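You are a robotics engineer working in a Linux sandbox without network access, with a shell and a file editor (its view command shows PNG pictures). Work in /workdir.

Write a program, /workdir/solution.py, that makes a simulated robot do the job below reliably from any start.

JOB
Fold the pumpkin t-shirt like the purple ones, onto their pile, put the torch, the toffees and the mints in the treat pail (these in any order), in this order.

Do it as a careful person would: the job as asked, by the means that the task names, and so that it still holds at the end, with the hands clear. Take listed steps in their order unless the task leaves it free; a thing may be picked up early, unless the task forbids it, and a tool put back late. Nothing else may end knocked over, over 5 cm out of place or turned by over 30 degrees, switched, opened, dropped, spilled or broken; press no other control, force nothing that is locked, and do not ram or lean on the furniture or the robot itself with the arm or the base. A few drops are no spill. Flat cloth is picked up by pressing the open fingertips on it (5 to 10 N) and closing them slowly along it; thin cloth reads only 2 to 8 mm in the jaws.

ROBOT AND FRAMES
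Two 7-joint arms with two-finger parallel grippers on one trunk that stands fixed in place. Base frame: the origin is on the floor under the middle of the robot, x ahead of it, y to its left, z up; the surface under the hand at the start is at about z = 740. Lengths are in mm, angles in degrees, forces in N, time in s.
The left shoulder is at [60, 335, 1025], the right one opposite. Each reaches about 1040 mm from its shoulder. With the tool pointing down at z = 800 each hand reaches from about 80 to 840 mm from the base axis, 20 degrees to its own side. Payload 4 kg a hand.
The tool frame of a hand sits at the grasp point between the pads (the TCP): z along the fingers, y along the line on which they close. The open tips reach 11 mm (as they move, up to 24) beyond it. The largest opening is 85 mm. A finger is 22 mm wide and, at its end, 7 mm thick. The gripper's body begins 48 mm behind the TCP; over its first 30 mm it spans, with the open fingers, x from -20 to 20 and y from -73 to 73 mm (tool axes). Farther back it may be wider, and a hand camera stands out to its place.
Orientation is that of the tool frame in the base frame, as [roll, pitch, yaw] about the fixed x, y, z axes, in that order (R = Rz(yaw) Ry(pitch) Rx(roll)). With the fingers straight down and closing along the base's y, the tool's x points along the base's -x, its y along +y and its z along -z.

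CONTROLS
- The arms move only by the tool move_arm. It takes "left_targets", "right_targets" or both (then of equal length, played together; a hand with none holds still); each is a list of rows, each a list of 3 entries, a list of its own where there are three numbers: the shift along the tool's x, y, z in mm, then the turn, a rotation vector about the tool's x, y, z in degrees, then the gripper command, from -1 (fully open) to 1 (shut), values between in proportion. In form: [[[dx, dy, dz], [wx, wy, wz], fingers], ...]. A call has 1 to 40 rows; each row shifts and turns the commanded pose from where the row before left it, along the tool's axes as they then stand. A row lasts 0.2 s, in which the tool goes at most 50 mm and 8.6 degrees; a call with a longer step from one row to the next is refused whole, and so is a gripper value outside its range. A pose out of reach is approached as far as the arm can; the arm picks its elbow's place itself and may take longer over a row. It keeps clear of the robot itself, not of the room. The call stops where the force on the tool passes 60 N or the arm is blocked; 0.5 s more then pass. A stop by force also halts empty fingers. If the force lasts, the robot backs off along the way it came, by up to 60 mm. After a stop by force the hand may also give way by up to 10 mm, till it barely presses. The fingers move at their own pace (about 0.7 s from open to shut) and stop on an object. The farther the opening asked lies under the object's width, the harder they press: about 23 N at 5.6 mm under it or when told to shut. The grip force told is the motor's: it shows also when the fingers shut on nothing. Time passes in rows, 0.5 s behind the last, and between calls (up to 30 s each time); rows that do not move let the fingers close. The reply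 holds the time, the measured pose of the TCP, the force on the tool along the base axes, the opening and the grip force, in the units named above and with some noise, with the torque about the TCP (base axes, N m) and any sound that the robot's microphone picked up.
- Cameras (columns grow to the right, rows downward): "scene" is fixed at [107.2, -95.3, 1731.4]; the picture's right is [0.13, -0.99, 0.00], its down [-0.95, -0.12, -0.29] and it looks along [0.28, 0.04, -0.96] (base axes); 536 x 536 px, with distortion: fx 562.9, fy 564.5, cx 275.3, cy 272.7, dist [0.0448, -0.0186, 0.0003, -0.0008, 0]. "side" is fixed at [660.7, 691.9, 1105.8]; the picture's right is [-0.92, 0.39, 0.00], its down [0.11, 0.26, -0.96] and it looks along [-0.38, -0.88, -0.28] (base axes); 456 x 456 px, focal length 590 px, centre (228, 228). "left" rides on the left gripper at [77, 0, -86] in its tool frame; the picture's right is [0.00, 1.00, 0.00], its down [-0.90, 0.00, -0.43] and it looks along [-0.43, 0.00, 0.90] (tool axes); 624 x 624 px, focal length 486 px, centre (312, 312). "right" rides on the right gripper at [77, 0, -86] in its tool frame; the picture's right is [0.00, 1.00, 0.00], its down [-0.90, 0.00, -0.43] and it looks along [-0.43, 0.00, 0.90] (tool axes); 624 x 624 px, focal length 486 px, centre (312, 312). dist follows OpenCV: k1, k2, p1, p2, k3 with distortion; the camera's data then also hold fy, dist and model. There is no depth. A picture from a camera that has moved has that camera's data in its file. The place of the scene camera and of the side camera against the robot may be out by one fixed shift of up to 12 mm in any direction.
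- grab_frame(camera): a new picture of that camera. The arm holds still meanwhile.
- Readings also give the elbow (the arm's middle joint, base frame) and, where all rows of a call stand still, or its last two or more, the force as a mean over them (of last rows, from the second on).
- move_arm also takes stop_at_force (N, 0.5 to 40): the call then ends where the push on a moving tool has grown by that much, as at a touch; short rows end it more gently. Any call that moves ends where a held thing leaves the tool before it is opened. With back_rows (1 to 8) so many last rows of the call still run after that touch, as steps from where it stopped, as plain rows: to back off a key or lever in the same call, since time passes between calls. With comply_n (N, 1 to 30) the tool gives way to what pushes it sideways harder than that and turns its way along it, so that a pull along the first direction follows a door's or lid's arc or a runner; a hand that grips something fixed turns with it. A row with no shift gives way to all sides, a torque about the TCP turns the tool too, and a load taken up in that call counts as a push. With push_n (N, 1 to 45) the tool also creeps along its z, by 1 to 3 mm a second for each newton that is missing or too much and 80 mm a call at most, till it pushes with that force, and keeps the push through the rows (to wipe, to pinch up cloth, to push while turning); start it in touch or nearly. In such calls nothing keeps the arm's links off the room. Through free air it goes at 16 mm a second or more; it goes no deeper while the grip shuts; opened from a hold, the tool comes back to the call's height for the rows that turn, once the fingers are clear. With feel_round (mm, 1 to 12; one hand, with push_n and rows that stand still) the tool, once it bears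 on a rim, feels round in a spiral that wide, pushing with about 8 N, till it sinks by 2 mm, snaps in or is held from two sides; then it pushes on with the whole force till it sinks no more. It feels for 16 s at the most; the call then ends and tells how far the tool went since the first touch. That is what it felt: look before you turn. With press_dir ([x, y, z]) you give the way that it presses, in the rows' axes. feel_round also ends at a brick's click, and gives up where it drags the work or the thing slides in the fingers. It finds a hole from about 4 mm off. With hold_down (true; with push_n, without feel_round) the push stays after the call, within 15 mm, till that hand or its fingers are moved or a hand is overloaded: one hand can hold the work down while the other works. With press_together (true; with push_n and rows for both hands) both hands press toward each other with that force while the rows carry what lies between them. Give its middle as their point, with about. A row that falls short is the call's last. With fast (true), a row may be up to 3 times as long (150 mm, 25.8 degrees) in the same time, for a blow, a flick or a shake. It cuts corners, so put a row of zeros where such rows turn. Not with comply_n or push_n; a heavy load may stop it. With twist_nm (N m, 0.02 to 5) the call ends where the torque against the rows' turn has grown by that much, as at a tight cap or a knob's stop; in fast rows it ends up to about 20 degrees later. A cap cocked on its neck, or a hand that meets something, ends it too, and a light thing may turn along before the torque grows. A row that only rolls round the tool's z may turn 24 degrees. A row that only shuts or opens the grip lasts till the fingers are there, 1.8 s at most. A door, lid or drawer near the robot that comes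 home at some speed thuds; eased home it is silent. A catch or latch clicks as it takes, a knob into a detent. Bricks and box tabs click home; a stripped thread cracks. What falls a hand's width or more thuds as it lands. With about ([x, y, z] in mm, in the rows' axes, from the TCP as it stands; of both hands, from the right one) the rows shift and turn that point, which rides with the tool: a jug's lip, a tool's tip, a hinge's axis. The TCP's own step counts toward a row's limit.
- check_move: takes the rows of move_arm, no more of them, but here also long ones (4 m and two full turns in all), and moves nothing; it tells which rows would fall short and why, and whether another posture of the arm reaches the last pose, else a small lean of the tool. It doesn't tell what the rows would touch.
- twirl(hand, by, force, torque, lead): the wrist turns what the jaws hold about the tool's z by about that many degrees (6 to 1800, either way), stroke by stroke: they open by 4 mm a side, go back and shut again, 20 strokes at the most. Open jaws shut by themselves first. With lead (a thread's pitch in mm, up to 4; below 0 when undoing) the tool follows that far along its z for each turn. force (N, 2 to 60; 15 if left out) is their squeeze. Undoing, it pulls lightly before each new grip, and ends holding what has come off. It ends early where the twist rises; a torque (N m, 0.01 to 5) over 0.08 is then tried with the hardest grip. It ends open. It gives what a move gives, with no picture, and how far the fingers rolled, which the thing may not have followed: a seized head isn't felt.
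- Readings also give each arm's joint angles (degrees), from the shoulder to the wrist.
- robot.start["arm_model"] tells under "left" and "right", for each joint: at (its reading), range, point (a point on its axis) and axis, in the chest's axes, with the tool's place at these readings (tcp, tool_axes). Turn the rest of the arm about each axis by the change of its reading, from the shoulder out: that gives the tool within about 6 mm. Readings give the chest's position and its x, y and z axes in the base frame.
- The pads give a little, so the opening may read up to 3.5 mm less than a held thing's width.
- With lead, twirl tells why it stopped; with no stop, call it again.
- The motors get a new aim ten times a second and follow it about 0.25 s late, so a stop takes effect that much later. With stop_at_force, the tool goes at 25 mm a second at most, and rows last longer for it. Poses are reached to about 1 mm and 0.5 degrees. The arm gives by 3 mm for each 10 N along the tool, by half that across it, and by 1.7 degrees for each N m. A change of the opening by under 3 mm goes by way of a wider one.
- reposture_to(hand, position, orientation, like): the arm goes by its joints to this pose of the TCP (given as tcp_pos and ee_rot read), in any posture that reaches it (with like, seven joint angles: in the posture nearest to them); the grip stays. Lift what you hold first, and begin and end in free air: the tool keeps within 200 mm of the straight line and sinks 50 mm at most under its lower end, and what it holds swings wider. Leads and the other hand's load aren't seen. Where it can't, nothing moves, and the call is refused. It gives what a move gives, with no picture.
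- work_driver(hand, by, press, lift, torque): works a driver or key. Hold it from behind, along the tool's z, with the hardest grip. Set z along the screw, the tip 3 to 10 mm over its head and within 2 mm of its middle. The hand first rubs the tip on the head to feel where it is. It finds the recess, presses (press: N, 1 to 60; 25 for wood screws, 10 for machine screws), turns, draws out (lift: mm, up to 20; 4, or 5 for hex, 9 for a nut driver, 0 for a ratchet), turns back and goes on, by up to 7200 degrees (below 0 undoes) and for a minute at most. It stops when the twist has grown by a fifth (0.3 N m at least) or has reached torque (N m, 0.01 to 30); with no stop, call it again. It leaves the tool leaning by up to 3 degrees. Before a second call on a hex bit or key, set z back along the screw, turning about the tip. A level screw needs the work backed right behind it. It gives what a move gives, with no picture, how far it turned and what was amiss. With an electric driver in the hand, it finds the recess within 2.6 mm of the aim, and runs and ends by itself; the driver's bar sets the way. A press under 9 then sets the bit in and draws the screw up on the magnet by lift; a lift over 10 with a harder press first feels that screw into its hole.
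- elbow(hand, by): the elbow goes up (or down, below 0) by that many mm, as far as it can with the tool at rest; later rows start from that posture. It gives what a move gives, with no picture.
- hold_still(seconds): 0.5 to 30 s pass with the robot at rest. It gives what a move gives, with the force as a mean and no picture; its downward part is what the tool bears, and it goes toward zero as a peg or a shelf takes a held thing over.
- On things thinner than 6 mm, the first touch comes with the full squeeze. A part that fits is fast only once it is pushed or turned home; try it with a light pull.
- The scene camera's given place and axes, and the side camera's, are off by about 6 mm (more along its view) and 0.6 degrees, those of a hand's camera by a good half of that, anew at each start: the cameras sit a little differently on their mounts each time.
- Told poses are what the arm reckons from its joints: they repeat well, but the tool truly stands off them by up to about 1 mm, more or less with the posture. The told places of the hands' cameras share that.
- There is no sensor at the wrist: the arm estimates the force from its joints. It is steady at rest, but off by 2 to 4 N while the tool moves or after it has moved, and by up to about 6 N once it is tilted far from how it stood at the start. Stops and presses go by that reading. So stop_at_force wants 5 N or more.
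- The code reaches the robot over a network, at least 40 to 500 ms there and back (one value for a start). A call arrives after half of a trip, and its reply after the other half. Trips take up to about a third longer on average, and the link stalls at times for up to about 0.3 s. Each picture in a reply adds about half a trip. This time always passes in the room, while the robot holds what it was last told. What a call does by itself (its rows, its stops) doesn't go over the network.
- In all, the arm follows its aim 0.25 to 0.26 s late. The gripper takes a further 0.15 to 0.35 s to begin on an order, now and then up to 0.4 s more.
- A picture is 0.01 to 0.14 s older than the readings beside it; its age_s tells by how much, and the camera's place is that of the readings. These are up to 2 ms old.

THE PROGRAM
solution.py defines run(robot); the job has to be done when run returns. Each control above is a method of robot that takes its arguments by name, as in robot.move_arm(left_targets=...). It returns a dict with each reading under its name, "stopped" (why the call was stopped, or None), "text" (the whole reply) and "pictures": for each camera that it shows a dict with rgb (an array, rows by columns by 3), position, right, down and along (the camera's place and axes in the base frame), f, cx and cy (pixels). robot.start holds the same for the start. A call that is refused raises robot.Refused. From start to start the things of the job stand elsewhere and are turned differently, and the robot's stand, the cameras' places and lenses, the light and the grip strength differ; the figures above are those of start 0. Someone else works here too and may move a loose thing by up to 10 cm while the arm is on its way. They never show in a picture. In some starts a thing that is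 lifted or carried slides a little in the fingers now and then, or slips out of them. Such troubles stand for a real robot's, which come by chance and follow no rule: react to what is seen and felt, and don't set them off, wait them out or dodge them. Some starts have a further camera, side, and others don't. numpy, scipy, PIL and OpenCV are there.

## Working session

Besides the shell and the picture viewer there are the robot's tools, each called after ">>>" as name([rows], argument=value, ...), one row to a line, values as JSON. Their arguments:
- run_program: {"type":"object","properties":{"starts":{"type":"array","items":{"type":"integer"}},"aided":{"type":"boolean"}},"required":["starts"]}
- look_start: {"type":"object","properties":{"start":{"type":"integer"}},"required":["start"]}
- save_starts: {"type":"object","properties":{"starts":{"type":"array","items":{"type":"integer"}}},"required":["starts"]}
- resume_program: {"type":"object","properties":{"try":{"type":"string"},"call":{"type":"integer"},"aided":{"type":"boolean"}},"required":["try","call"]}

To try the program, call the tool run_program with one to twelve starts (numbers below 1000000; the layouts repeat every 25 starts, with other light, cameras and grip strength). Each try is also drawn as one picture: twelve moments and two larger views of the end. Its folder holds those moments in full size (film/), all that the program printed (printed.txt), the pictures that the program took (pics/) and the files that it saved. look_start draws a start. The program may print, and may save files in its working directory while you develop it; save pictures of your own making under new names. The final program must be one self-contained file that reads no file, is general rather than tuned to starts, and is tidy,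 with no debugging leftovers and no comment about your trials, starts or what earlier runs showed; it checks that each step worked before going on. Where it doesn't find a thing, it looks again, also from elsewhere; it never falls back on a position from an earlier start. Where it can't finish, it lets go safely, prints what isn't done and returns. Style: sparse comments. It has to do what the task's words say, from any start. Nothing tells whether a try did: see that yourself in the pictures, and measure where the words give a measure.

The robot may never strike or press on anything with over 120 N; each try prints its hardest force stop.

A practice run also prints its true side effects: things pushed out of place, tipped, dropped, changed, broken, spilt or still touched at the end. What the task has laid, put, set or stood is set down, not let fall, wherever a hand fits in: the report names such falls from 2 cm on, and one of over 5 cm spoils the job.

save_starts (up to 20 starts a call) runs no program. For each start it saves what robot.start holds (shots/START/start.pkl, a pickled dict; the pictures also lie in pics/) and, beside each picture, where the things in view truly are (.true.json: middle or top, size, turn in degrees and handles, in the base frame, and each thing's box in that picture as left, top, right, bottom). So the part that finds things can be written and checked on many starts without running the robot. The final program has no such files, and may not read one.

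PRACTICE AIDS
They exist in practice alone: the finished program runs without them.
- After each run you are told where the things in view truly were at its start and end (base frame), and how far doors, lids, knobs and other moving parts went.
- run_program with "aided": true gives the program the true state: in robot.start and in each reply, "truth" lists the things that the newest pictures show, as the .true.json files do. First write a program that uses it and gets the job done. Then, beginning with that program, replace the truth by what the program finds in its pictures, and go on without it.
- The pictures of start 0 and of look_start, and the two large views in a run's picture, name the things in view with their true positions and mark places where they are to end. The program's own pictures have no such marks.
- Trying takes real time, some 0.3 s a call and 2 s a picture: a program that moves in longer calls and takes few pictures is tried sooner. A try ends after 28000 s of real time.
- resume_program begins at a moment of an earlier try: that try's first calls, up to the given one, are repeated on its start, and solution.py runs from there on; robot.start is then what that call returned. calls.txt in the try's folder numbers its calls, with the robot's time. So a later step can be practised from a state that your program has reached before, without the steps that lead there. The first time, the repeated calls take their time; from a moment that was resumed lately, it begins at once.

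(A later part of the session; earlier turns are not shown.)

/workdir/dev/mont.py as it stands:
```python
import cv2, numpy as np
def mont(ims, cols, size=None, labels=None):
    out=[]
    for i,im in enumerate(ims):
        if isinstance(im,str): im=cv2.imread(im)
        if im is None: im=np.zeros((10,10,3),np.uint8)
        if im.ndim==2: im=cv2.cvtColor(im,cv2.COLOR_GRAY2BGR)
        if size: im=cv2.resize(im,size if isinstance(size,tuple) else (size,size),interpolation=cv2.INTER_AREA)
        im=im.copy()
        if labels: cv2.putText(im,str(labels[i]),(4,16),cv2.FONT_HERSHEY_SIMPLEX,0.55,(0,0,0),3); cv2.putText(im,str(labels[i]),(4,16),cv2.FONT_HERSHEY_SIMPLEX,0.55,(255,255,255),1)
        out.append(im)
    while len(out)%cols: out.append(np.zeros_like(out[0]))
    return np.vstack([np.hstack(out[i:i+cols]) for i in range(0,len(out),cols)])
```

```bash
cd /workdir; cat dev/p3_room.py
```

```text
# ---------------------------------------------------------------- treats and pail

TREATS = ("toffees", "mints", "torch")
# Where each treat stands in the pail: its direction, taken from the arm's, and its distance from the middle.
SLOTS = {"toffees": (75.0, 32.0), "mints": (-75.0, 29.0), "torch": (165.0, 37.0)}
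WORK_HALF_WIDTH = 285.0
OVERHEAD, SKIM = TABLE + 170.0, 12.0


class Room:
    """Knows where the things stand, and moves the rigid ones."""

    def __init__(self, body):
        self.body = body
        self.things = {}
        self.heap = self.table = self.pail_home = self.slot_way = None
        self.rests = {h: look_pose(h, (580, SIDE[h] * 640), 560, 0, 3) for h in HANDS}

    def notice(self, pic):
        for name in SHAPES:
            seen, known = find(pic, name), self.things.get(name)
            if seen and (not known or seen.trust >= max(known.trust, 1)):
                self.things[name] = seen
        return pic

    def survey(self):
        body, pics = self.body, []
        self.things = {}
        body.rise(HANDS, OVERHEAD + 60)
        inward = {h: look_pose(h, (560, SIDE[h] * 270), 560, -SIDE[h] * 90, 5) for h in HANDS}
        for hand in HANDS:
            body.settle(hand, inward[hand])
        for views in (inward, self.rests):
            body.travel(views)
            pics += [self.notice(body.picture(hand)) for hand in HANDS]
        wood = [on_level(pic, contour(patch), TABLE) for pic in pics for patch in blobs(colours(pic)["wood"], 40000)[:1]]
        if not wood:
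            raise Failed("the table is not in view")
        self.table = cv2.convexHull(np.vstack(wood).astype(np.float32))
        pics.append(self.notice(body.picture("scene")))
        heaps = [on_level(pic, contour(patch), TABLE + 30) for pic in pics for patch in blobs(colours(pic)["shirt"], 1500)[:1]]
        if heaps:
            widest = max(heaps, key=lambda outline: cv2.contourArea(outline.astype(np.float32)))
            self.heap = (widest.min(0) + widest.max(0)) / 2

    def on_table(self, point):
        """How far the point lies inside the table's edge."""
        return cv2.pointPolygonTest(self.table, (float(point[0]), float(point[1])), True)

    def use(self, hand):
        """Takes the other hand out of the way."""
        for other in HANDS:
            if other != hand and self.body.aim[other].distance(self.rests[other]) > 20:
                self.body.rise([other], OVERHEAD)
                self.body.travel({other: self.rests[other]})

    def hands_for(self, point):
        """Both hands, the one that suits this place first."""
        return HANDS if norm(point - SHOULDER["left"][:2]) < max(715.0, norm(point - SHOULDER["right"][:2])) else HANDS[::-1]

    def locate(self, name, hand=None, yaw=None):
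        """Looks closely at the thing, from another side or all over the table if it must."""
        height = {"pile": 440.0, "pail": 380.0}.get(name, 330.0)
        for turn, higher in ((0, 0), (0, 0), (50, 120), (0, 0), (-50, 60), (0, 0)):
            if name not in self.things:
                self.survey()
                continue
            place = self.things[name].place
            eye = hand or self.hands_for(place)[0]
            self.use(eye)
            self.body.rise([eye], OVERHEAD)
            view = azimuth(eye, place) if yaw is None else yaw
            self.body.travel({eye: look_pose(eye, place, height + higher, view + turn)})
            pic = self.body.picture(eye)
            seen = find(self.notice(pic), name)
            if seen:
                self.things[name] = seen
                if seen.trust and norm(seen.place - place) < 70:
                    return seen
            elif higher:
                del self.things[name]
        raise Failed(f"the {name} cannot be found")

    def obstacles(self, *besides):
        found = [(t.place, t.radius, t.height) for n, t in self.things.items() if n not in besides]
        return found + ([(self.heap, 100.0, 110.0)] if self.heap is not None else [])

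    def clearance(self, p, *besides):
        """How far fingers, held thing, knuckles, wrist and camera stay from other things, up to 15 mm."""
        jaw = p.gap / 2
        parts = np.array([(0, 0, 0, 30), (0, jaw + 2, 0, 12), (0, jaw + 17, -50, 17), (0, 52, -90, 18), (0, 0, -120, 46), (77, 0, -110, 22)])
        places = p.tip + p.rot().apply(np.vstack([parts[:, :3], parts[:, :3] * (1, -1, 1)]))
        sizes = np.tile(parts[:, 3], 2)
        return min([15.0] + [np.where(places[:, 2] - 0.6 * sizes < TABLE + height,
                                      np.linalg.norm(places[:, :2] - place, axis=1) - radius - sizes, 15.0).min()
                             for place, radius, height in self.obstacles(*besides)])

    def route(self, name, hand, start, end):
        """Poses that carry a treat just clear of the table round the other things, or else over them."""
        a, b = start.moved(0, 0, SKIM).but(gap=end.gap), end.moved(0, 0, SKIM)
        least = min(self.clearance(a, name), self.clearance(b, name), 12.0) - 2.0
        corners = [place + (radius + (105 if height > 60 else 60)) * unit(angle)
                   for place, radius, height in self.obstacles(name, "pile") for angle in range(0, 360, 30)]
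        stops = [a, b]
        for corner in corners:
            gone, left = norm(corner - a.tip[:2]), norm(corner - b.tip[:2])
            stop = a.toward(b, gone / (gone + left)).but(tip=vec(corner, a.tip[2]))
            if self.on_table(corner) > 35:
                stops.append(stop)

        def free(p, q):
            between = (p.toward(q, t) for t in np.linspace(0, 1, 3 + int(p.distance(q) / 20))[1:])
            return all(self.clearance(r, name) > least and reaches(hand, r) for r in between)

        queue, reached = [(0.0, 0.0, (0,))], set()
        while queue:
            _, length, path = heapq.heappop(queue)
            if path[-1] in reached or len(path) > 1 and not free(stops[path[-2]], stops[path[-1]]):
                continue
            if path[-1] == 1:
                return [stops[i] for i in path]
            reached.add(path[-1])
            for i in set(range(len(stops))) - reached:
                longer = length + norm(stops[i].tip - stops[path[-1]].tip) + 20
                heapq.heappush(queue, (longer + norm(stops[i].tip - b.tip), longer, path + (i,)))
        return [a.moved(0, 0, PAIL_RIM + 15), b.moved(0, 0, PAIL_RIM + 15), b]

    def grasps(self, name, hand, leans, widest):
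        thing = self.things[name]
        for rank, grip in enumerate(g for g in thing.shape.grips if g.width <= widest):
            spot = thing.place + grip.along * unit(thing.turn)
            way = azimuth(hand, spot)
            turns = range(-105, 106, 15) if grip.yaw is None else [wrap(thing.turn + grip.yaw + k - way) for k in (0, 180)]
            for turn, lean in itertools.product(turns, leans):
                p = pose(vec(spot, TABLE + grip.z), way + turn, unit(way + turn) * lean, min(grip.width + 28.0, OPEN))
                if reaches(hand, p) and reaches(hand, p.moved(0, 0, 60)):
                    yield 15 * rank + 0.1 * abs(turn) + 0.5 * abs(lean) - 4 * self.clearance(p, name), grip, p, lean

    def plan_carry(self, name, hand, goal, yaws, leans, into_pail=False):
        """The best grip and poses for taking a treat and for setting it down the same way up."""
        thing, plans = self.things[name], []
        for cost, grip, take, lean in sorted(self.grasps(name, hand, leans, 50 if into_pail else OPEN), key=lambda g: g[0])[:40]:
            for yaw in yaws:
                spot = Frame(goal, yaw).world(Frame(thing.place, take.yaw).local(take.tip[:2]))
                put = pose(vec(spot, take.tip[2] + PAIL_FLOOR * into_pail), yaw, unit(yaw) * lean, grip.width + 7.0)
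                if reaches(hand, put) and reaches(hand, put.moved(0, 0, 60)):
                    room = 0 if into_pail else self.clearance(put, name)
                    plans.append((cost + 0.1 * abs(yaw - take.yaw) - 4 * room, hand, grip, take, put))
        return min(plans, key=lambda plan: plan[0])[1:] if plans else None

    def still_there(self, name, hand, p):
        """Brings the open hand over its grasp and takes a last look."""
        thing = self.things[name]
        self.use(hand)
        self.body.travel({hand: within_reach(hand, p.but(tip=vec(p.tip[:2], max(OVERHEAD, p.tip[2] + 110)), gap=OPEN))})
        seen = find(self.body.picture(hand), name)
        moved = not seen or norm(seen.place - thing.place) > (8.0 if seen.trust else 0.8 * thing.radius + 12.0)
        if moved and seen:
            self.things[name] = seen
        return not moved

    def take(self, name, hand, grip, p):
        body = self.body
        if not self.still_there(name, hand, p):
            return False
        body.move({hand: p.opened(p.gap).moved(0, 0, self.things[name].height - grip.z + 14)})
        if body.move({hand: p.opened(p.gap)}, stop_at_force=12.0):
            body.move({hand: p.opened(grip.width).but(gap=0.0), "rows": 5})
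            if abs(body.gap(hand) - grip.width) < 7.0:
                return True
        self.let_go(hand, p.gap)
        return False

    def let_go(self, hand, gap):
        body = self.body
        wedged = not body.open([hand], gap)
        here = body.aim[hand]
        body.move({hand: here.but(tip=here.tip - 36 * here.axis()), "rows": 2})
        if wedged:
            body.move({hand: body.aim[hand].but(gap=max(gap - 25.0, 0.0)), "rows": 4})
        body.rise([hand], OVERHEAD)

    def lower(self, hand, p):
        """Lowers the held thing until it stands; says how far above the pose that is."""
        for _ in range(2):
            self.body.move({hand: p.but(gap=0.0).moved(0, 0, -2)}, stop_at_force=7.0)
            if self.body.aim[hand].tip[2] < p.tip[2] + 10:
                break
        return self.body.aim[hand].tip[2] - p.tip[2]

    def bring(self, hand, width, *poses):
        """Carries the held treat through these poses; says whether it is still in the fingers."""
        self.body.move(*({hand: within_reach(hand, p.but(gap=0.0))} for p in poses), step=30.0)
        if abs(self.body.gap(hand) - width) < 9.0:
            return True
        self.let_go(hand, width + 7.0)
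        return False

    def shift_treat(self, name, goal):
        for _ in range(5):
            start = self.locate(name).place
            if norm(start - goal) < 15:
                return
            plans = (self.plan_carry(name, hand, goal, azimuth(hand, goal) + np.arange(-105, 106, 15), (0, -12, 12, 24, 34))
                     for hand in self.hands_for(start))
            plan = next(filter(None, plans), None)
            if not plan:
                break
            hand, grip, take, put = plan
            route = self.route(name, hand, take, put)
            if self.take(name, hand, grip, take) and self.bring(hand, grip.width, *route):
                self.lower(hand, put)
                self.let_go(hand, put.gap + 6.0)
                self.things[name] = self.things[name]._replace(place=goal)
                return
        raise Failed(f"the {name} cannot be moved aside")

    def shift_pail(self, goal):
        """Carries the pail by its rim, just clear of the table and without turning it."""
        body, hand = self.body, "left"
        for _ in range(6):
            start = self.locate("pail", hand).place
            if norm(start - goal) < 15:
                return
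            self.clear_way(start, goal)
            way, plans = azimuth(hand, (start + goal) / 2), []
            for turn, side, lean in itertools.product(range(-90, 91, 15), (1, -1), (0, 10, 20, 30, 40)):
                out = unit(way + turn + side * 90)
                ends = [pose(vec(at + 73 * out, TABLE + PAIL_RIM - 28), way + turn, unit(way + turn) * lean - 5.5 * out, 40.0)
                        for at in (start, goal)]
                path = [ends[0].toward(ends[1], t) for t in np.linspace(0, 1, 7)]
                if all(reaches(hand, p.moved(0, 0, z)) for p in path[::3] for z in (0, 40)):
                    plans.append((0.1 * abs(turn) + lean - 4 * min(self.clearance(p, "pail") for p in path), *ends))
            if not plans:
                break
            _, take, put = min(plans, key=lambda plan: plan[0])
            if not self.still_there("pail", hand, take):
                continue
            body.move({hand: take.moved(0, 0, 45)})
            if body.move({hand: take}, stop_at_force=10.0):
                body.move({hand: take.but(gap=0.0), "rows": 5})
                shut = [p.but(gap=0.0).moved(0, 0, z) for p, z in ((take, SKIM), (put, SKIM), (put, 1.0))]
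                if body.gap(hand) > 1.0 and body.move(*({hand: p, "rows": 2} for p in shut), step=25.0):
                    self.things["pail"] = self.things["pail"]._replace(place=goal)
            self.let_go(hand, take.gap)
        raise Failed("the pail cannot be moved")

    def clear_way(self, start, goal):
        for name in TREATS:
            thing = self.things[name]
            if norm(thing.place - start) > PAIL_RADIUS and off_segment(thing.place, start, goal) < PAIL_RADIUS + thing.radius + 5:
                self.shift_treat(name, self.handy_spot(name, "left", (start, goal)))

    def handy_spot(self, name, hand, strip):
        """A free place off the pail's strip from which this hand can take the treat."""
        wish = SHOULDER[hand][:2] + 540 * unit(azimuth(hand, self.things[name].place))
        spots = [p for p in wish + np.mgrid[-300:301:20, -300:301:20].reshape(2, -1).T
                 if self.on_table(p) > 60 and off_segment(p, *strip) > PAIL_RADIUS + 75
                 and all(norm(p - place) > radius + 85 for place, radius, _ in self.obstacles(name))]
        return min(spots, key=lambda p: norm(p - wish), default=self.things[name].place)

    def free_spots(self, name, limit, taken):
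        """Places for the thing to the left of `limit`, nearest first; `taken` lists strips to keep off."""
        thing = self.things[name]
        grid = np.mgrid[240:860:15, limit + thing.radius + 12:limit + 330:15].reshape(2, -1).T
        spots = [p for p in grid if 370 < norm(p - SHOULDER["left"][:2]) < 800 and self.on_table(p) > min(thing.radius + 15, 78)
                 and all(off_segment(p, a, b) > radius + thing.radius + 42 for a, b, radius in taken)]
        return sorted(spots, key=lambda p: norm(p - thing.place))

    def parking(self, middle):
        """Where to move what stands in the way of folding at y = middle; None if there is no room."""
        limit = max(middle + WORK_HALF_WIDTH, -np.inf if self.heap is None else self.heap[1] + 230)
        in_way = [n for n in TREATS + ("pail",) if self.things[n].place[1] - self.things[n].radius < limit]
        pail = self.things["pail"]
        for goal in self.free_spots("pail", limit, [])[:60:4] if "pail" in in_way else [pail.place]:
            moves = {}
            taken = [(pail.place, goal, pail.radius)] + [(self.things[n].place,) * 2 + (self.things[n].radius,) for n in TREATS]
            for name in sorted(TREATS, key=lambda n: -self.things[n].place[1]):
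                thing = self.things[name]
                if name in in_way or ("pail" in in_way and off_segment(thing.place, pail.place, goal) < 100 + thing.radius):
                    moves[name] = next(iter(self.free_spots(name, limit, taken)), None)
                    if moves[name] is None:
                        break
                    taken.append((moves[name], moves[name], thing.radius))
            else:
                return {**moves, "pail": goal} if "pail" in in_way else moves
        return None

    def work_area(self):
        """The place for the collar: as near the robot's middle as the pile and the need for room allow."""
        for name in SHAPES:
            if name not in self.things or not self.things[name].trust:
                self.locate(name, "right" if name == "pile" else None)
        best, least = None, self.things["pile"].place[1] + 100 + WORK_HALF_WIDTH
        for middle in sorted(np.arange(max(least, -230.0), max(least + 40, 40.0), 25.0), key=abs):
            if best and abs(middle) > best[0]:
                break
            moves = self.parking(middle)
            if moves is not None:
                cost = abs(middle) + 20 * len(moves) + 60 * ("pail" in moves)
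                best = min(best or (cost, middle), (cost, middle))
        if not best:
            raise Failed("there is no room to fold the shirt")
        front = next(x for x in range(150, 600, 2) if self.on_table((x, best[1])) > 0)
        return vec(max(front + 12.0, 325.0), best[1])

    def make_room(self, middle):
        for _ in range(3):
            moves = self.parking(middle)
            if not moves:
                return
            for name, goal in moves.items():
                if name != "pail":
                    self.shift_treat(name, goal)
                    continue
                if self.pail_home is None:
                    self.pail_home = self.locate("pail", "left").place
                self.shift_pail(goal)

    def ready_pail(self):
        """Brings the pail back to its place, or a little nearer if the hands could not fill it there."""
        home = self.locate("pail").place if self.pail_home is None else self.pail_home
        hand = self.hands_for(home)[0]
        goal = home - unit(azimuth(hand, home)) * np.clip(norm(home - SHOULDER[hand][:2]) - 705.0, 0.0, 35.0)
        if self.pail_home is not None or norm(goal - home) > 15:
            self.shift_pail(goal)
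        self.pail_home = None

    def in_pail(self, name, hand):
        """Looks into the pail, and says whether the treat is in it."""
        before = self.things.pop(name)
        pail = self.locate("pail", hand)
        seen = self.things.get(name)
        self.things[name] = seen or before
        return bool(seen) and norm(seen.place - pail.place) < PAIL_RADIUS - 13

    def widest_gap(self, usual, offset):
        """The direction in the pail that the treats in it leave most free."""
        pail = self.things["pail"].place
        inside = [t for n, t in self.things.items() if n in TREATS and norm(t.place - pail) < PAIL_RADIUS]
        if not inside or any(t.trust < 2 for t in inside):
            return usual
        hulls = [cv2.convexHull((t.place + t.shape.points[:, :2] @ Frame(t.place, t.turn).axes()).astype(np.float32)) for t in inside]
        spots = {turn: tuple(pail + offset * unit(self.slot_way + turn)) for turn in range(0, 360, 5)}
        return min(spots, key=lambda turn: max(cv2.pointPolygonTest(hull, spots[turn], True) for hull in hulls))

    def plan_slot(self, name, hand):
        pail = self.things["pail"].place
        turn, offset = SLOTS[name]
        if name != "torch":
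            yaws, leans = [self.slot_way + turn], (20, 26)
        elif self.things[name].height > 70:
            turn = self.widest_gap(turn, offset)
            yaws, leans = self.slot_way + wrap(turn, 180) + np.arange(-20, 21, 20), (0, -12, 12, 22)
        else:
            yaws, leans, offset = [self.slot_way], (0, 12, 22), 0.0
        return self.plan_carry(name, hand, pail + offset * unit(self.slot_way + turn), yaws, leans, True)

    def beside_pail(self, name, hand, take, put):
        """A pose on the table, turned as it has to go in, from which the treat is lifted over the rim."""
        spots = [put.but(tip=vec(self.things["pail"].place + 165 * unit(a), take.tip[2])) for a in range(0, 360, 20)]
        spots = [p for p in spots if reaches(hand, p) and self.on_table(p.tip) > 45]
        return min(spots, key=lambda p: p.distance(take) - 20 * self.clearance(p, name), default=take)

    def lift_in(self, hand, width, beside, put):
        """Lifts the held treat over the rim and sets it down inside, or back where the pail is not found."""
        body, planned, clear = self.body, self.things["pail"].place, PAIL_RIM + 25
        if not self.bring(hand, width, beside.moved(0, 0, clear), put.moved(0, 0, clear)):
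            return
        pail = rim_in(body.picture(hand), planned)
        if pail is not None and norm(pail - planned) < 40:
            put = put.moved(pail - planned, 0)
            if not self.bring(hand, width, put.moved(0, 0, clear), put.moved(0, 0, 45)):
                return
            if self.lower(hand, put) < 40:
                return self.let_go(hand, put.gap)
        if self.bring(hand, width, put.moved(0, 0, clear), beside.moved(0, 0, clear), beside.moved(0, 0, 25)):
            self.lower(hand, beside)
            self.let_go(hand, put.gap + 6.0)

    def put_in_pail(self, name):
        for _ in range(6):
            thing = self.locate(name)
            pail = self.things["pail"].place
            if norm(thing.place - pail) < PAIL_RADIUS - 13:
                return
            hand = self.hands_for(pail)[0]
            if self.slot_way is None:
                self.slot_way = azimuth(hand, pail)
            plan = self.plan_slot(name, hand)
            if not plan:
                self.ready_pail()
                self.shift_treat(name, self.handy_spot(name, hand, (pail, pail)))
                continue
            _, grip, take, put = plan
            beside = self.beside_pail(name, hand, take, put)
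            route = self.route(name, hand, take, beside)
            if not self.take(name, hand, grip, take):
                continue
            if self.bring(hand, grip.width, *route):
                self.lift_in(hand, grip.width, beside, put)
            self.things[name] = thing._replace(place=self.body.aim[hand].tip[:2], trust=0)
            if self.in_pail(name, hand):
                return
        raise Failed(f"the {name} did not get into the pail")
```

```bash
cd /workdir; ls runs/028_start1952 runs/028_start1952/film | head -60; python3 dev/cl.py 028 230 "(1849,1933,1895,1986,1916,2059)" "(-9,-8,-7,-6,-5,-4,-3,-2,-1)" 1; for k in 1849 1933 1895 1805 1856; do echo == $k; grep -n "tow" runs/028_start$k/log.txt | cut -c1-170 | head -30; done
```

```text
runs/028_start1952:
calls.txt
film
film.png
log.txt
pics
printed.txt
solution.py
v001_left.pkl
v002_right.pkl
v003_left.pkl
v004_right.pkl
v005_scene.pkl
v006_left.pkl
v007_left.pkl
v008_left.pkl
v009_left.pkl
v010_left.pkl
v011_left.pkl
v012_left.pkl
v013_left.pkl
v014_left.pkl
v015_left.pkl
v016_right.pkl
v017_left.pkl
v018_left.pkl
v019_left.pkl

runs/028_start1952/film:
00_0s.png
01_13s.png
02_24s.png
03_37s.png
04_48s.png
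05_59s.png
06_79s.png
07_91s.png
08_104s.png
09_117s.png
10_131s.png
11_143s.png
== 1849
197:#180 [374.5 2024s] travel<tow<pile_up r:[582,16,911] y85 l[10,0] F[0.3,-0.4,2.0] g45.6 j[13,53,-56,65,51,77,21] 
198:#181 [383.4 2088s] tow<pile_up r:[582,17,745] y85 l[10,0] F[0.1,-0.7,1.6] g4.0 j[14,64,-50,75,61,60,11] 
199:#182 [386.4 2110s] tow<pile_up r:[378,10,752] y90 l[10,0] F[1.2,1.4,1.7] g4.0 j[22,51,-49,108,67,50,-19] 
200:#183 [388.0 2119s] tow<pile_up r:[378,10,752] y90 l[10,0] F[0.5,0.6,0.8] g30.0 j[22,51,-49,108,67,50,-19] 
201:#184 [389.3 2120s] open<release<tow r:[378,10,752] y90 l[10,0] F[0.3,0.6,1.0] g30.0 j[22,51,-49,108,67,50,-19] 
202:#185 [390.7 2123s] release<tow<pile_up r:[374,9,857] y90 l[10,0] F[-0.1,0.8,1.0] g30.0 j[16,42,-59,104,53,60,-7] 
211:#192 [404.4 2141s] travel<tow<pile_up r:[473,-82,910] y-3 l[0,10] F[0.3,0.9,2.0] g45.6 j[-11,39,-60,94,31,59,-58] 
212:#193 [407.4 2164s] tow<pile_up r:[474,-62,749] y-3 l[1,10] F[-0.8,-0.3,10.7] g7.6 j[-1,52,-44,102,44,37,-67] 
213:#194 [415.2 2238s] tow<pile_up r:[454,-615,793] y-0 l[1,10] F[-0.3,2.3,1.4] g7.2 j[-72,59,-60,88,44,66,5] 
214:#195 [416.7 2252s] tow<pile_up r:[454,-625,793] y-0 l[1,10] F[-0.8,1.2,0.6] g30.0 j[-72,60,-60,86,44,67,6] 
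215:#196 [417.9 2261s] open<release<tow r:[454,-625,794] y-0 l[1,10] F[-0.6,0.8,0.0] g30.0 j[-72,60,-60,86,44,67,6] 
216:#197 [419.3 2269s] release<tow<pile_up r:[453,-629,899] y-0 l[1,10] F[0.0,-0.3,-1.0] g30.0 j[-74,52,-66,79,37,79,10] 
== 1933
151:#136 [275.7 1410s] travel<tow<pile_up r:[585,7,910] y89 l[10,0] F[0.5,-0.5,1.7] g45.0 j[13,52,-54,66,50,76,26] 
152:#137 [284.5 1533s] tow<pile_up r:[586,7,746] y88 l[10,0] F[1.6,1.0,3.6] g5.9 j[13,63,-48,76,60,59,15] 
153:#138 [287.6 1581s] tow<pile_up r:[387,7,753] y89 l[10,0] F[1.2,-1.0,1.6] g5.9 j[22,50,-47,108,65,48,-17] 
154:#139 [289.1 1603s] tow<pile_up r:[387,8,752] y89 l[10,0] F[-0.7,-1.0,0.7] g30.1 j[22,50,-47,108,65,48,-17] 
155:#140 [290.3 1619s] open<release<tow r:[387,8,752] y89 l[10,0] F[-0.4,-1.6,0.3] g30.1 j[22,50,-47,108,65,48,-17] 
156:#141 [291.8 1634s] release<tow<pile_up r:[382,8,857] y89 l[10,0] F[0.8,0.5,-0.3] g30.1 j[16,41,-56,103,52,59,-6] 
165:#148 [304.1 1655s] travel<tow<pile_up r:[464,-84,911] y-3 l[1,10] F[1.1,-0.3,-0.2] g45.0 j[-12,38,-60,96,30,59,-58] 
166:#149 [308.1 1706s] tow<pile_up r:[465,-66,747] y-3 l[1,10] F[1.6,0.1,3.6] g4.3 j[-1,52,-45,104,45,37,-69] 
167:#150 [314.2 1805s] tow<pile_up r:[452,-492,795] y2 l[1,10] F[-0.5,1.6,0.2] g4.3 j[-66,53,-61,103,44,56,-10] 
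168:#151 [315.8 1826s] tow<pile_up r:[453,-501,795] y3 l[1,10] F[0.5,0.5,-0.1] g30.4 j[-66,54,-61,102,44,57,-8] 
169:#152 [317.1 1840s] open<release<tow r:[453,-502,795] y3 l[1,10] F[0.4,-0.2,-0.7] g30.4 j[-66,54,-61,102,44,57,-8] 
170:#153 [318.3 1851s] release<tow<pile_up r:[453,-506,899] y3 l[1,10] F[1.5,-0.1,0.2] g30.4 j[-70,46,-70,95,35,70,-3] 
== 1895
135:#125 [286.7 1710s] travel<tow<pile_up r:[563,-46,909] y90 l[10,0] F[-0.4,-0.5,1.5] g44.6 j[4,47,-56,78,49,70,26] 
136:#126 [291.4 1765s] tow<pile_up r:[565,-47,747] y90 l[10,0] F[-0.5,-1.2,4.8] g3.6 j[7,59,-47,88,62,53,14] 
137:#127 [294.3 1804s] tow<pile_up r:[390,-62,752] y93 l[10,0] F[-0.5,0.8,0.4] g3.6 j[13,47,-46,118,70,42,-14] 
138:#128 [296.2 1824s] tow<pile_up r:[390,-62,752] y93 l[10,0] F[-0.1,0.5,-0.1] g29.5 j[13,47,-46,118,69,42,-14] 
139:#129 [297.6 1826s] open<release<tow r:[390,-62,752] y93 l[10,0] F[0.0,0.9,0.4] g29.5 j[13,47,-46,118,69,42,-14] 
140:#130 [298.9 1831s] release<tow<pile_up r:[385,-62,857] y93 l[10,0] F[-0.5,0.8,-1.7] g29.5 j[5,36,-59,113,52,53,2] 
149:#137 [312.1 1853s] travel<tow<pile_up r:[588,-58,912] y91 l[-10,0] F[-0.5,0.7,-0.4] g45.7 j[9,62,-58,43,42,99,46] 
150:#138 [315.9 1878s] tow<pile_up r:[589,-57,747] y91 l[-10,0] F[-0.8,0.3,-0.5] g0.0 j[6,72,-56,56,48,80,42] 
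151:#139 [317.6 1885s] tow<pile_up r:[589,-57,747] y91 l[-10,0] F[-0.8,0.6,-1.2] g29.5 j[6,72,-56,56,48,80,42] 
152:#140 [318.9 1886s] open<release<tow r:[589,-57,747] y91 l[-10,0] F[-1.1,0.5,-0.5] g29.5 j[6,72,-56,56,48,80,42] 
153:#141 [321.1 1889s] release<tow<pile_up r:[593,-57,849] y91 l[-10,0] F[-0.5,1.1,1.9] g29.5 j[8,65,-57,49,43,91,45] 
162:#148 [334.7 1909s] travel<tow<pile_up r:[585,-57,909] y92 l[-10,0] F[-0.9,-0.4,0.1] g45.4 j[8,63,-64,45,46,99,44] 
163:#149 [338.7 1932s] tow<pile_up r:[585,-57,744] y92 l[-10,0] F[-0.1,-1.2,-0.9] g0.0 j[5,74,-60,56,51,82,40] 
164:#150 [340.5 1945s] tow<pile_up r:[585,-57,744] y92 l[-10,0] F[-0.6,-1.7,-0.6] g29.9 j[5,74,-60,56,51,82,40] 
165:#151 [341.8 1954s] open<release<tow r:[585,-57,744] y92 l[-10,0] F[-0.2,-1.9,-0.6] g29.9 j[5,74,-60,56,51,82,40] 
166:#152 [343.2 1958s] release<tow<pile_up r:[589,-57,850] y92 l[-10,0] F[-0.9,0.0,-1.1] g29.9 j[6,67,-63,50,48,93,42] 
175:#159 [356.6 1975s] travel<tow<pile_up r:[588,-56,909] y92 l[-10,0] F[-2.0,-0.9,1.1] g45.7 j[8,64,-65,43,47,100,44] 
176:#160 [366.0 2026s] tow<pile_up r:[588,-56,744] y91 l[-10,0] F[-0.2,-0.3,0.8] g0.0 j[5,75,-62,55,53,84,40] 
177:#161 [367.8 2036s] tow<pile_up r:[588,-56,744] y91 l[-10,0] F[-0.1,-0.3,0.8] g29.9 j[5,75,-62,55,53,84,40] 
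178:#162 [369.1 2043s] open<release<tow r:[588,-56,744] y91 l[-10,0] F[-0.3,-0.3,1.0] g29.9 j[5,75,-62,55,53,84,40] 
179:#163 [370.6 2048s] release<tow<pile_up r:[593,-57,849] y91 l[-10,0] F[-0.5,-0.6,-0.4] g29.9 j[7,68,-64,48,49,94,43] 
188:#170 [384.1 2068s] travel<tow<pile_up r:[586,-57,909] y92 l[-10,0] F[-0.9,0.7,0.1] g45.4 j[8,64,-65,43,47,101,44] 
189:#171 [389.7 2094s] tow<pile_up r:[586,-58,745] y92 l[-10,0] F[0.0,-1.0,-0.5] g0.0 j[5,75,-62,56,54,83,39] 
190:#172 [391.5 2105s] tow<pile_up r:[586,-57,745] y92 l[-10,0] F[-1.3,-1.2,-0.4] g29.9 j[5,75,-62,56,53,83,39] 
191:#173 [392.8 2114s] open<release<tow r:[586,-57,745] y92 l[-10,0] F[-1.7,-0.9,-0.5] g29.9 j[5,75,-62,56,53,83,39] 
192:#174 [394.1 2120s] release<tow<pile_up r:[590,-57,850] y91 l[-10,0] F[-1.0,-0.4,-0.7] g29.9 j[6,68,-65,49,50,94,42] 
201:#181 [407.6 2137s] travel<tow<pile_up r:[592,-55,910] y92 l[-10,0] F[-1.6,1.1,-0.2] g44.6 j[8,64,-65,42,48,101,45] 
202:#182 [412.2 2156s] tow<pile_up r:[593,-55,744] y92 l[-10,0] F[-1.1,-0.1,0.3] g0.0 j[6,75,-61,54,53,83,40] 
203:#183 [414.0 2167s] tow<pile_up r:[593,-55,745] y92 l[-10,0] F[-1.4,0.4,0.1] g29.9 j[6,75,-61,54,53,83,40] 
204:#184 [415.3 2169s] open<release<tow r:[593,-55,744] y92 l[-10,0] F[-1.3,0.7,-0.1] g29.9 j[6,75,-61,54,53,83,40] 
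== 1805
169:#153 [325.1 1472s] travel<tow<pile_up r:[686,-138,911] y93 l[10,1] F[0.0,-0.6,2.2] g45.0 j[-3,54,-54,60,48,75,50] 
170:#154 [329.9 1528s] tow<pile_up r:[686,-137,746] y93 l[10,1] F[2.0,0.4,4.1] g4.3 j[-2,65,-47,70,56,57,41] 
171:#155 [332.1 1562s] tow<pile_up r:[573,-134,752] y91 l[10,1] F[1.4,1.5,0.2] g4.3 j[-3,54,-45,95,60,46,22] 
172:#156 [338.3 1642s] tow<pile_up r:[574,-134,752] y90 l[10,1] F[1.2,1.7,1.2] g30.4 j[-4,54,-45,95,59,46,22] 
173:#157 [339.4 1654s] open<release<tow r:[574,-134,752] y90 l[10,1] F[1.4,1.6,1.2] g30.4 j[-4,54,-45,95,59,46,22] 
174:#158 [340.8 1666s] release<tow<pile_up r:[569,-135,857] y90 l[10,1] F[0.4,0.4,0.8] g30.4 j[-8,46,-54,91,50,58,30] 
182:#164 [351.4 1686s] travel<tow<pile_up r:[660,-220,910] y-2 l[35,9] F[-1.1,1.1,0.8] g45.0 j[-9,29,-24,107,42,12,-49] 
183:#165 [359.3 1818s] tow<pile_up r:[664,-202,752] y-2 l[36,9] F[-0.6,-2.0,13.5] g7.1 j[20,47,14,114,31,-21,-49] 
184:#167 [369.0 1953s] tow<pile_up r:[657,-911,798] y1 l[41,4] F[-0.1,5.3,8.4] g6.8 j[-53,76,21,30,116,-66,-101] 
185:#168 [370.5 1973s] tow<pile_up r:[656,-924,796] y0 l[41,3] F[1.5,0.6,6.1] g30.1 j[-54,78,22,25,116,-68,-103] 
186:#169 [371.7 1985s] open<release<tow r:[656,-924,796] y0 l[41,3] F[1.4,0.4,5.6] g30.1 j[-54,78,22,25,116,-67,-103] 
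187:#170 [372.9 1996s] release<tow<pile_up r:[638,-924,889] y1 l[42,2] F[0.9,0.6,0.6] g30.1 j[-55,68,20,31,119,-70,-104] 
== 1856
139:#129 [268.5 1585s] travel<tow<pile_up r:[603,51,910] y91 l[10,0] F[0.3,0.7,-1.2] g45.2 j[19,57,-55,54,53,81,29] 
140:#130 [272.8 1644s] tow<pile_up r:[604,51,746] y91 l[10,0] F[-0.2,-0.2,0.1] g6.8 j[18,68,-50,65,60,64,21] 
141:#131 [275.2 1684s] tow<pile_up r:[460,39,752] y93 l[10,0] F[-0.6,0.4,-2.4] g6.5 j[20,57,-49,93,64,56,-1] 
142:#132 [277.0 1711s] tow<pile_up r:[459,39,752] y93 l[10,0] F[-0.1,0.1,-3.1] g29.6 j[19,57,-49,93,64,55,-1] 
143:#133 [278.2 1728s] open<release<tow r:[459,39,752] y93 l[10,0] F[-0.5,-0.1,-2.8] g29.6 j[19,57,-49,93,64,55,-1] 
144:#134 [279.4 1744s] release<tow<pile_up r:[454,39,857] y93 l[10,0] F[-1.7,0.8,-2.2] g29.6 j[16,49,-57,89,54,65,6] 
153:#141 [291.6 1768s] travel<tow<pile_up r:[629,47,911] y92 l[-4,9] F[-0.5,-1.9,-0.8] g44.9 j[17,66,-59,31,42,93,48] 
154:#142 [301.3 1867s] tow<pile_up r:[629,47,745] y92 l[-10,5] F[-0.3,-0.2,-1.3] g2.7 j[21,81,-55,23,44,90,52] 
155:#143 [302.9 1885s] tow<pile_up r:[665,44,753] y90 l[-4,9] F[-1.3,-1.0,-1.4] g2.7 j[16,79,-58,31,47,81,48] 
156:#144 [304.5 1902s] tow<pile_up r:[665,43,753] y90 l[-4,9] F[-2.0,0.0,-1.7] g29.9 j[16,79,-58,31,47,81,48] 
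157:#145 [305.7 1906s] open<release<tow r:[665,43,753] y90 l[-4,9] F[-1.6,-0.4,-1.2] g29.9 j[16,79,-58,31,47,81,48] 
158:#146 [307.0 1909s] release<tow<pile_up r:[667,39,857] y89 l[-1,10] F[0.2,-2.5,-1.9] g29.6 j[16,70,-58,31,44,86,48] 
167:#153 [318.8 1929s] travel<tow<pile_up r:[564,-40,910] y-1 l[0,10] F[-1.1,-0.6,-0.7] g45.6 j[2,46,-46,72,25,67,-46] 
168:#154 [322.4 1959s] tow<pile_up r:[566,-23,747] y-1 l[1,10] F[-0.4,-2.8,3.6] g7.1 j[7,58,-38,80,32,47,-50] 
169:#155 [327.8 2012s] tow<pile_up r:[555,-388,795] y-0 l[0,10] F[-1.8,-0.4,0.0] g7.1 j[-40,52,-47,91,31,54,-14] 
170:#156 [329.3 2025s] tow<pile_up r:[555,-398,794] y-0 l[0,10] F[-0.6,0.3,-1.8] g29.9 j[-41,52,-47,90,31,54,-13] 
171:#157 [330.6 2035s] open<release<tow r:[555,-398,794] y-0 l[0,10] F[-0.2,0.4,-1.8] g29.9 j[-41,52,-47,90,31,54,-13] 
172:#158 [331.8 2042s] release<tow<pile_up r:[554,-404,900] y-0 l[0,10] F[-0.7,-0.5,-1.6] g29.9 j[-44,44,-53,83,25,68,-10] 
177:#162 [336.5 2048s] travel<tow<square_up r:[550,-405,909] y-6 l[1,10] F[-1.7,-1.3,-1.5] g44.9 j[-44,42,-52,84,24,67,-15] 
178:#163 [344.8 2120s] tow<square_up<pile_up r:[553,-387,790] y-6 l[1,10] F[-1.0,-1.7,-0.1] g6.1 j[-40,51,-45,93,31,51,-20] 
179:#164 [346.5 2138s] tow<square_up<pile_up r:[556,-414,794] y-1 l[1,10] F[-0.8,0.3,0.5] g5.1 j[-43,52,-47,90,32,54,-12] 
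180:#165 [348.1 2151s] tow<square_up<pile_up r:[556,-424,795] y-1 l[1,10] F[-1.7,-1.1,0.4] g30.3 j[-44,52,-48,90,33,55,-12] 
181:#166 [349.3 2160s] open<release<tow r:[556,-424,795] y-1 l[1,10] F[-1.9,-1.6,0.3] g30.3 j[-44,52,-48,90,33,55,-12] 
182:#167 [350.7 2166s] release<tow<square_up r:[556,-429,900] y-1 l[1,10] F[0.1,-1.2,-1.8] g30.3 j[-47,45,-54,83,27,68,-8] 
```

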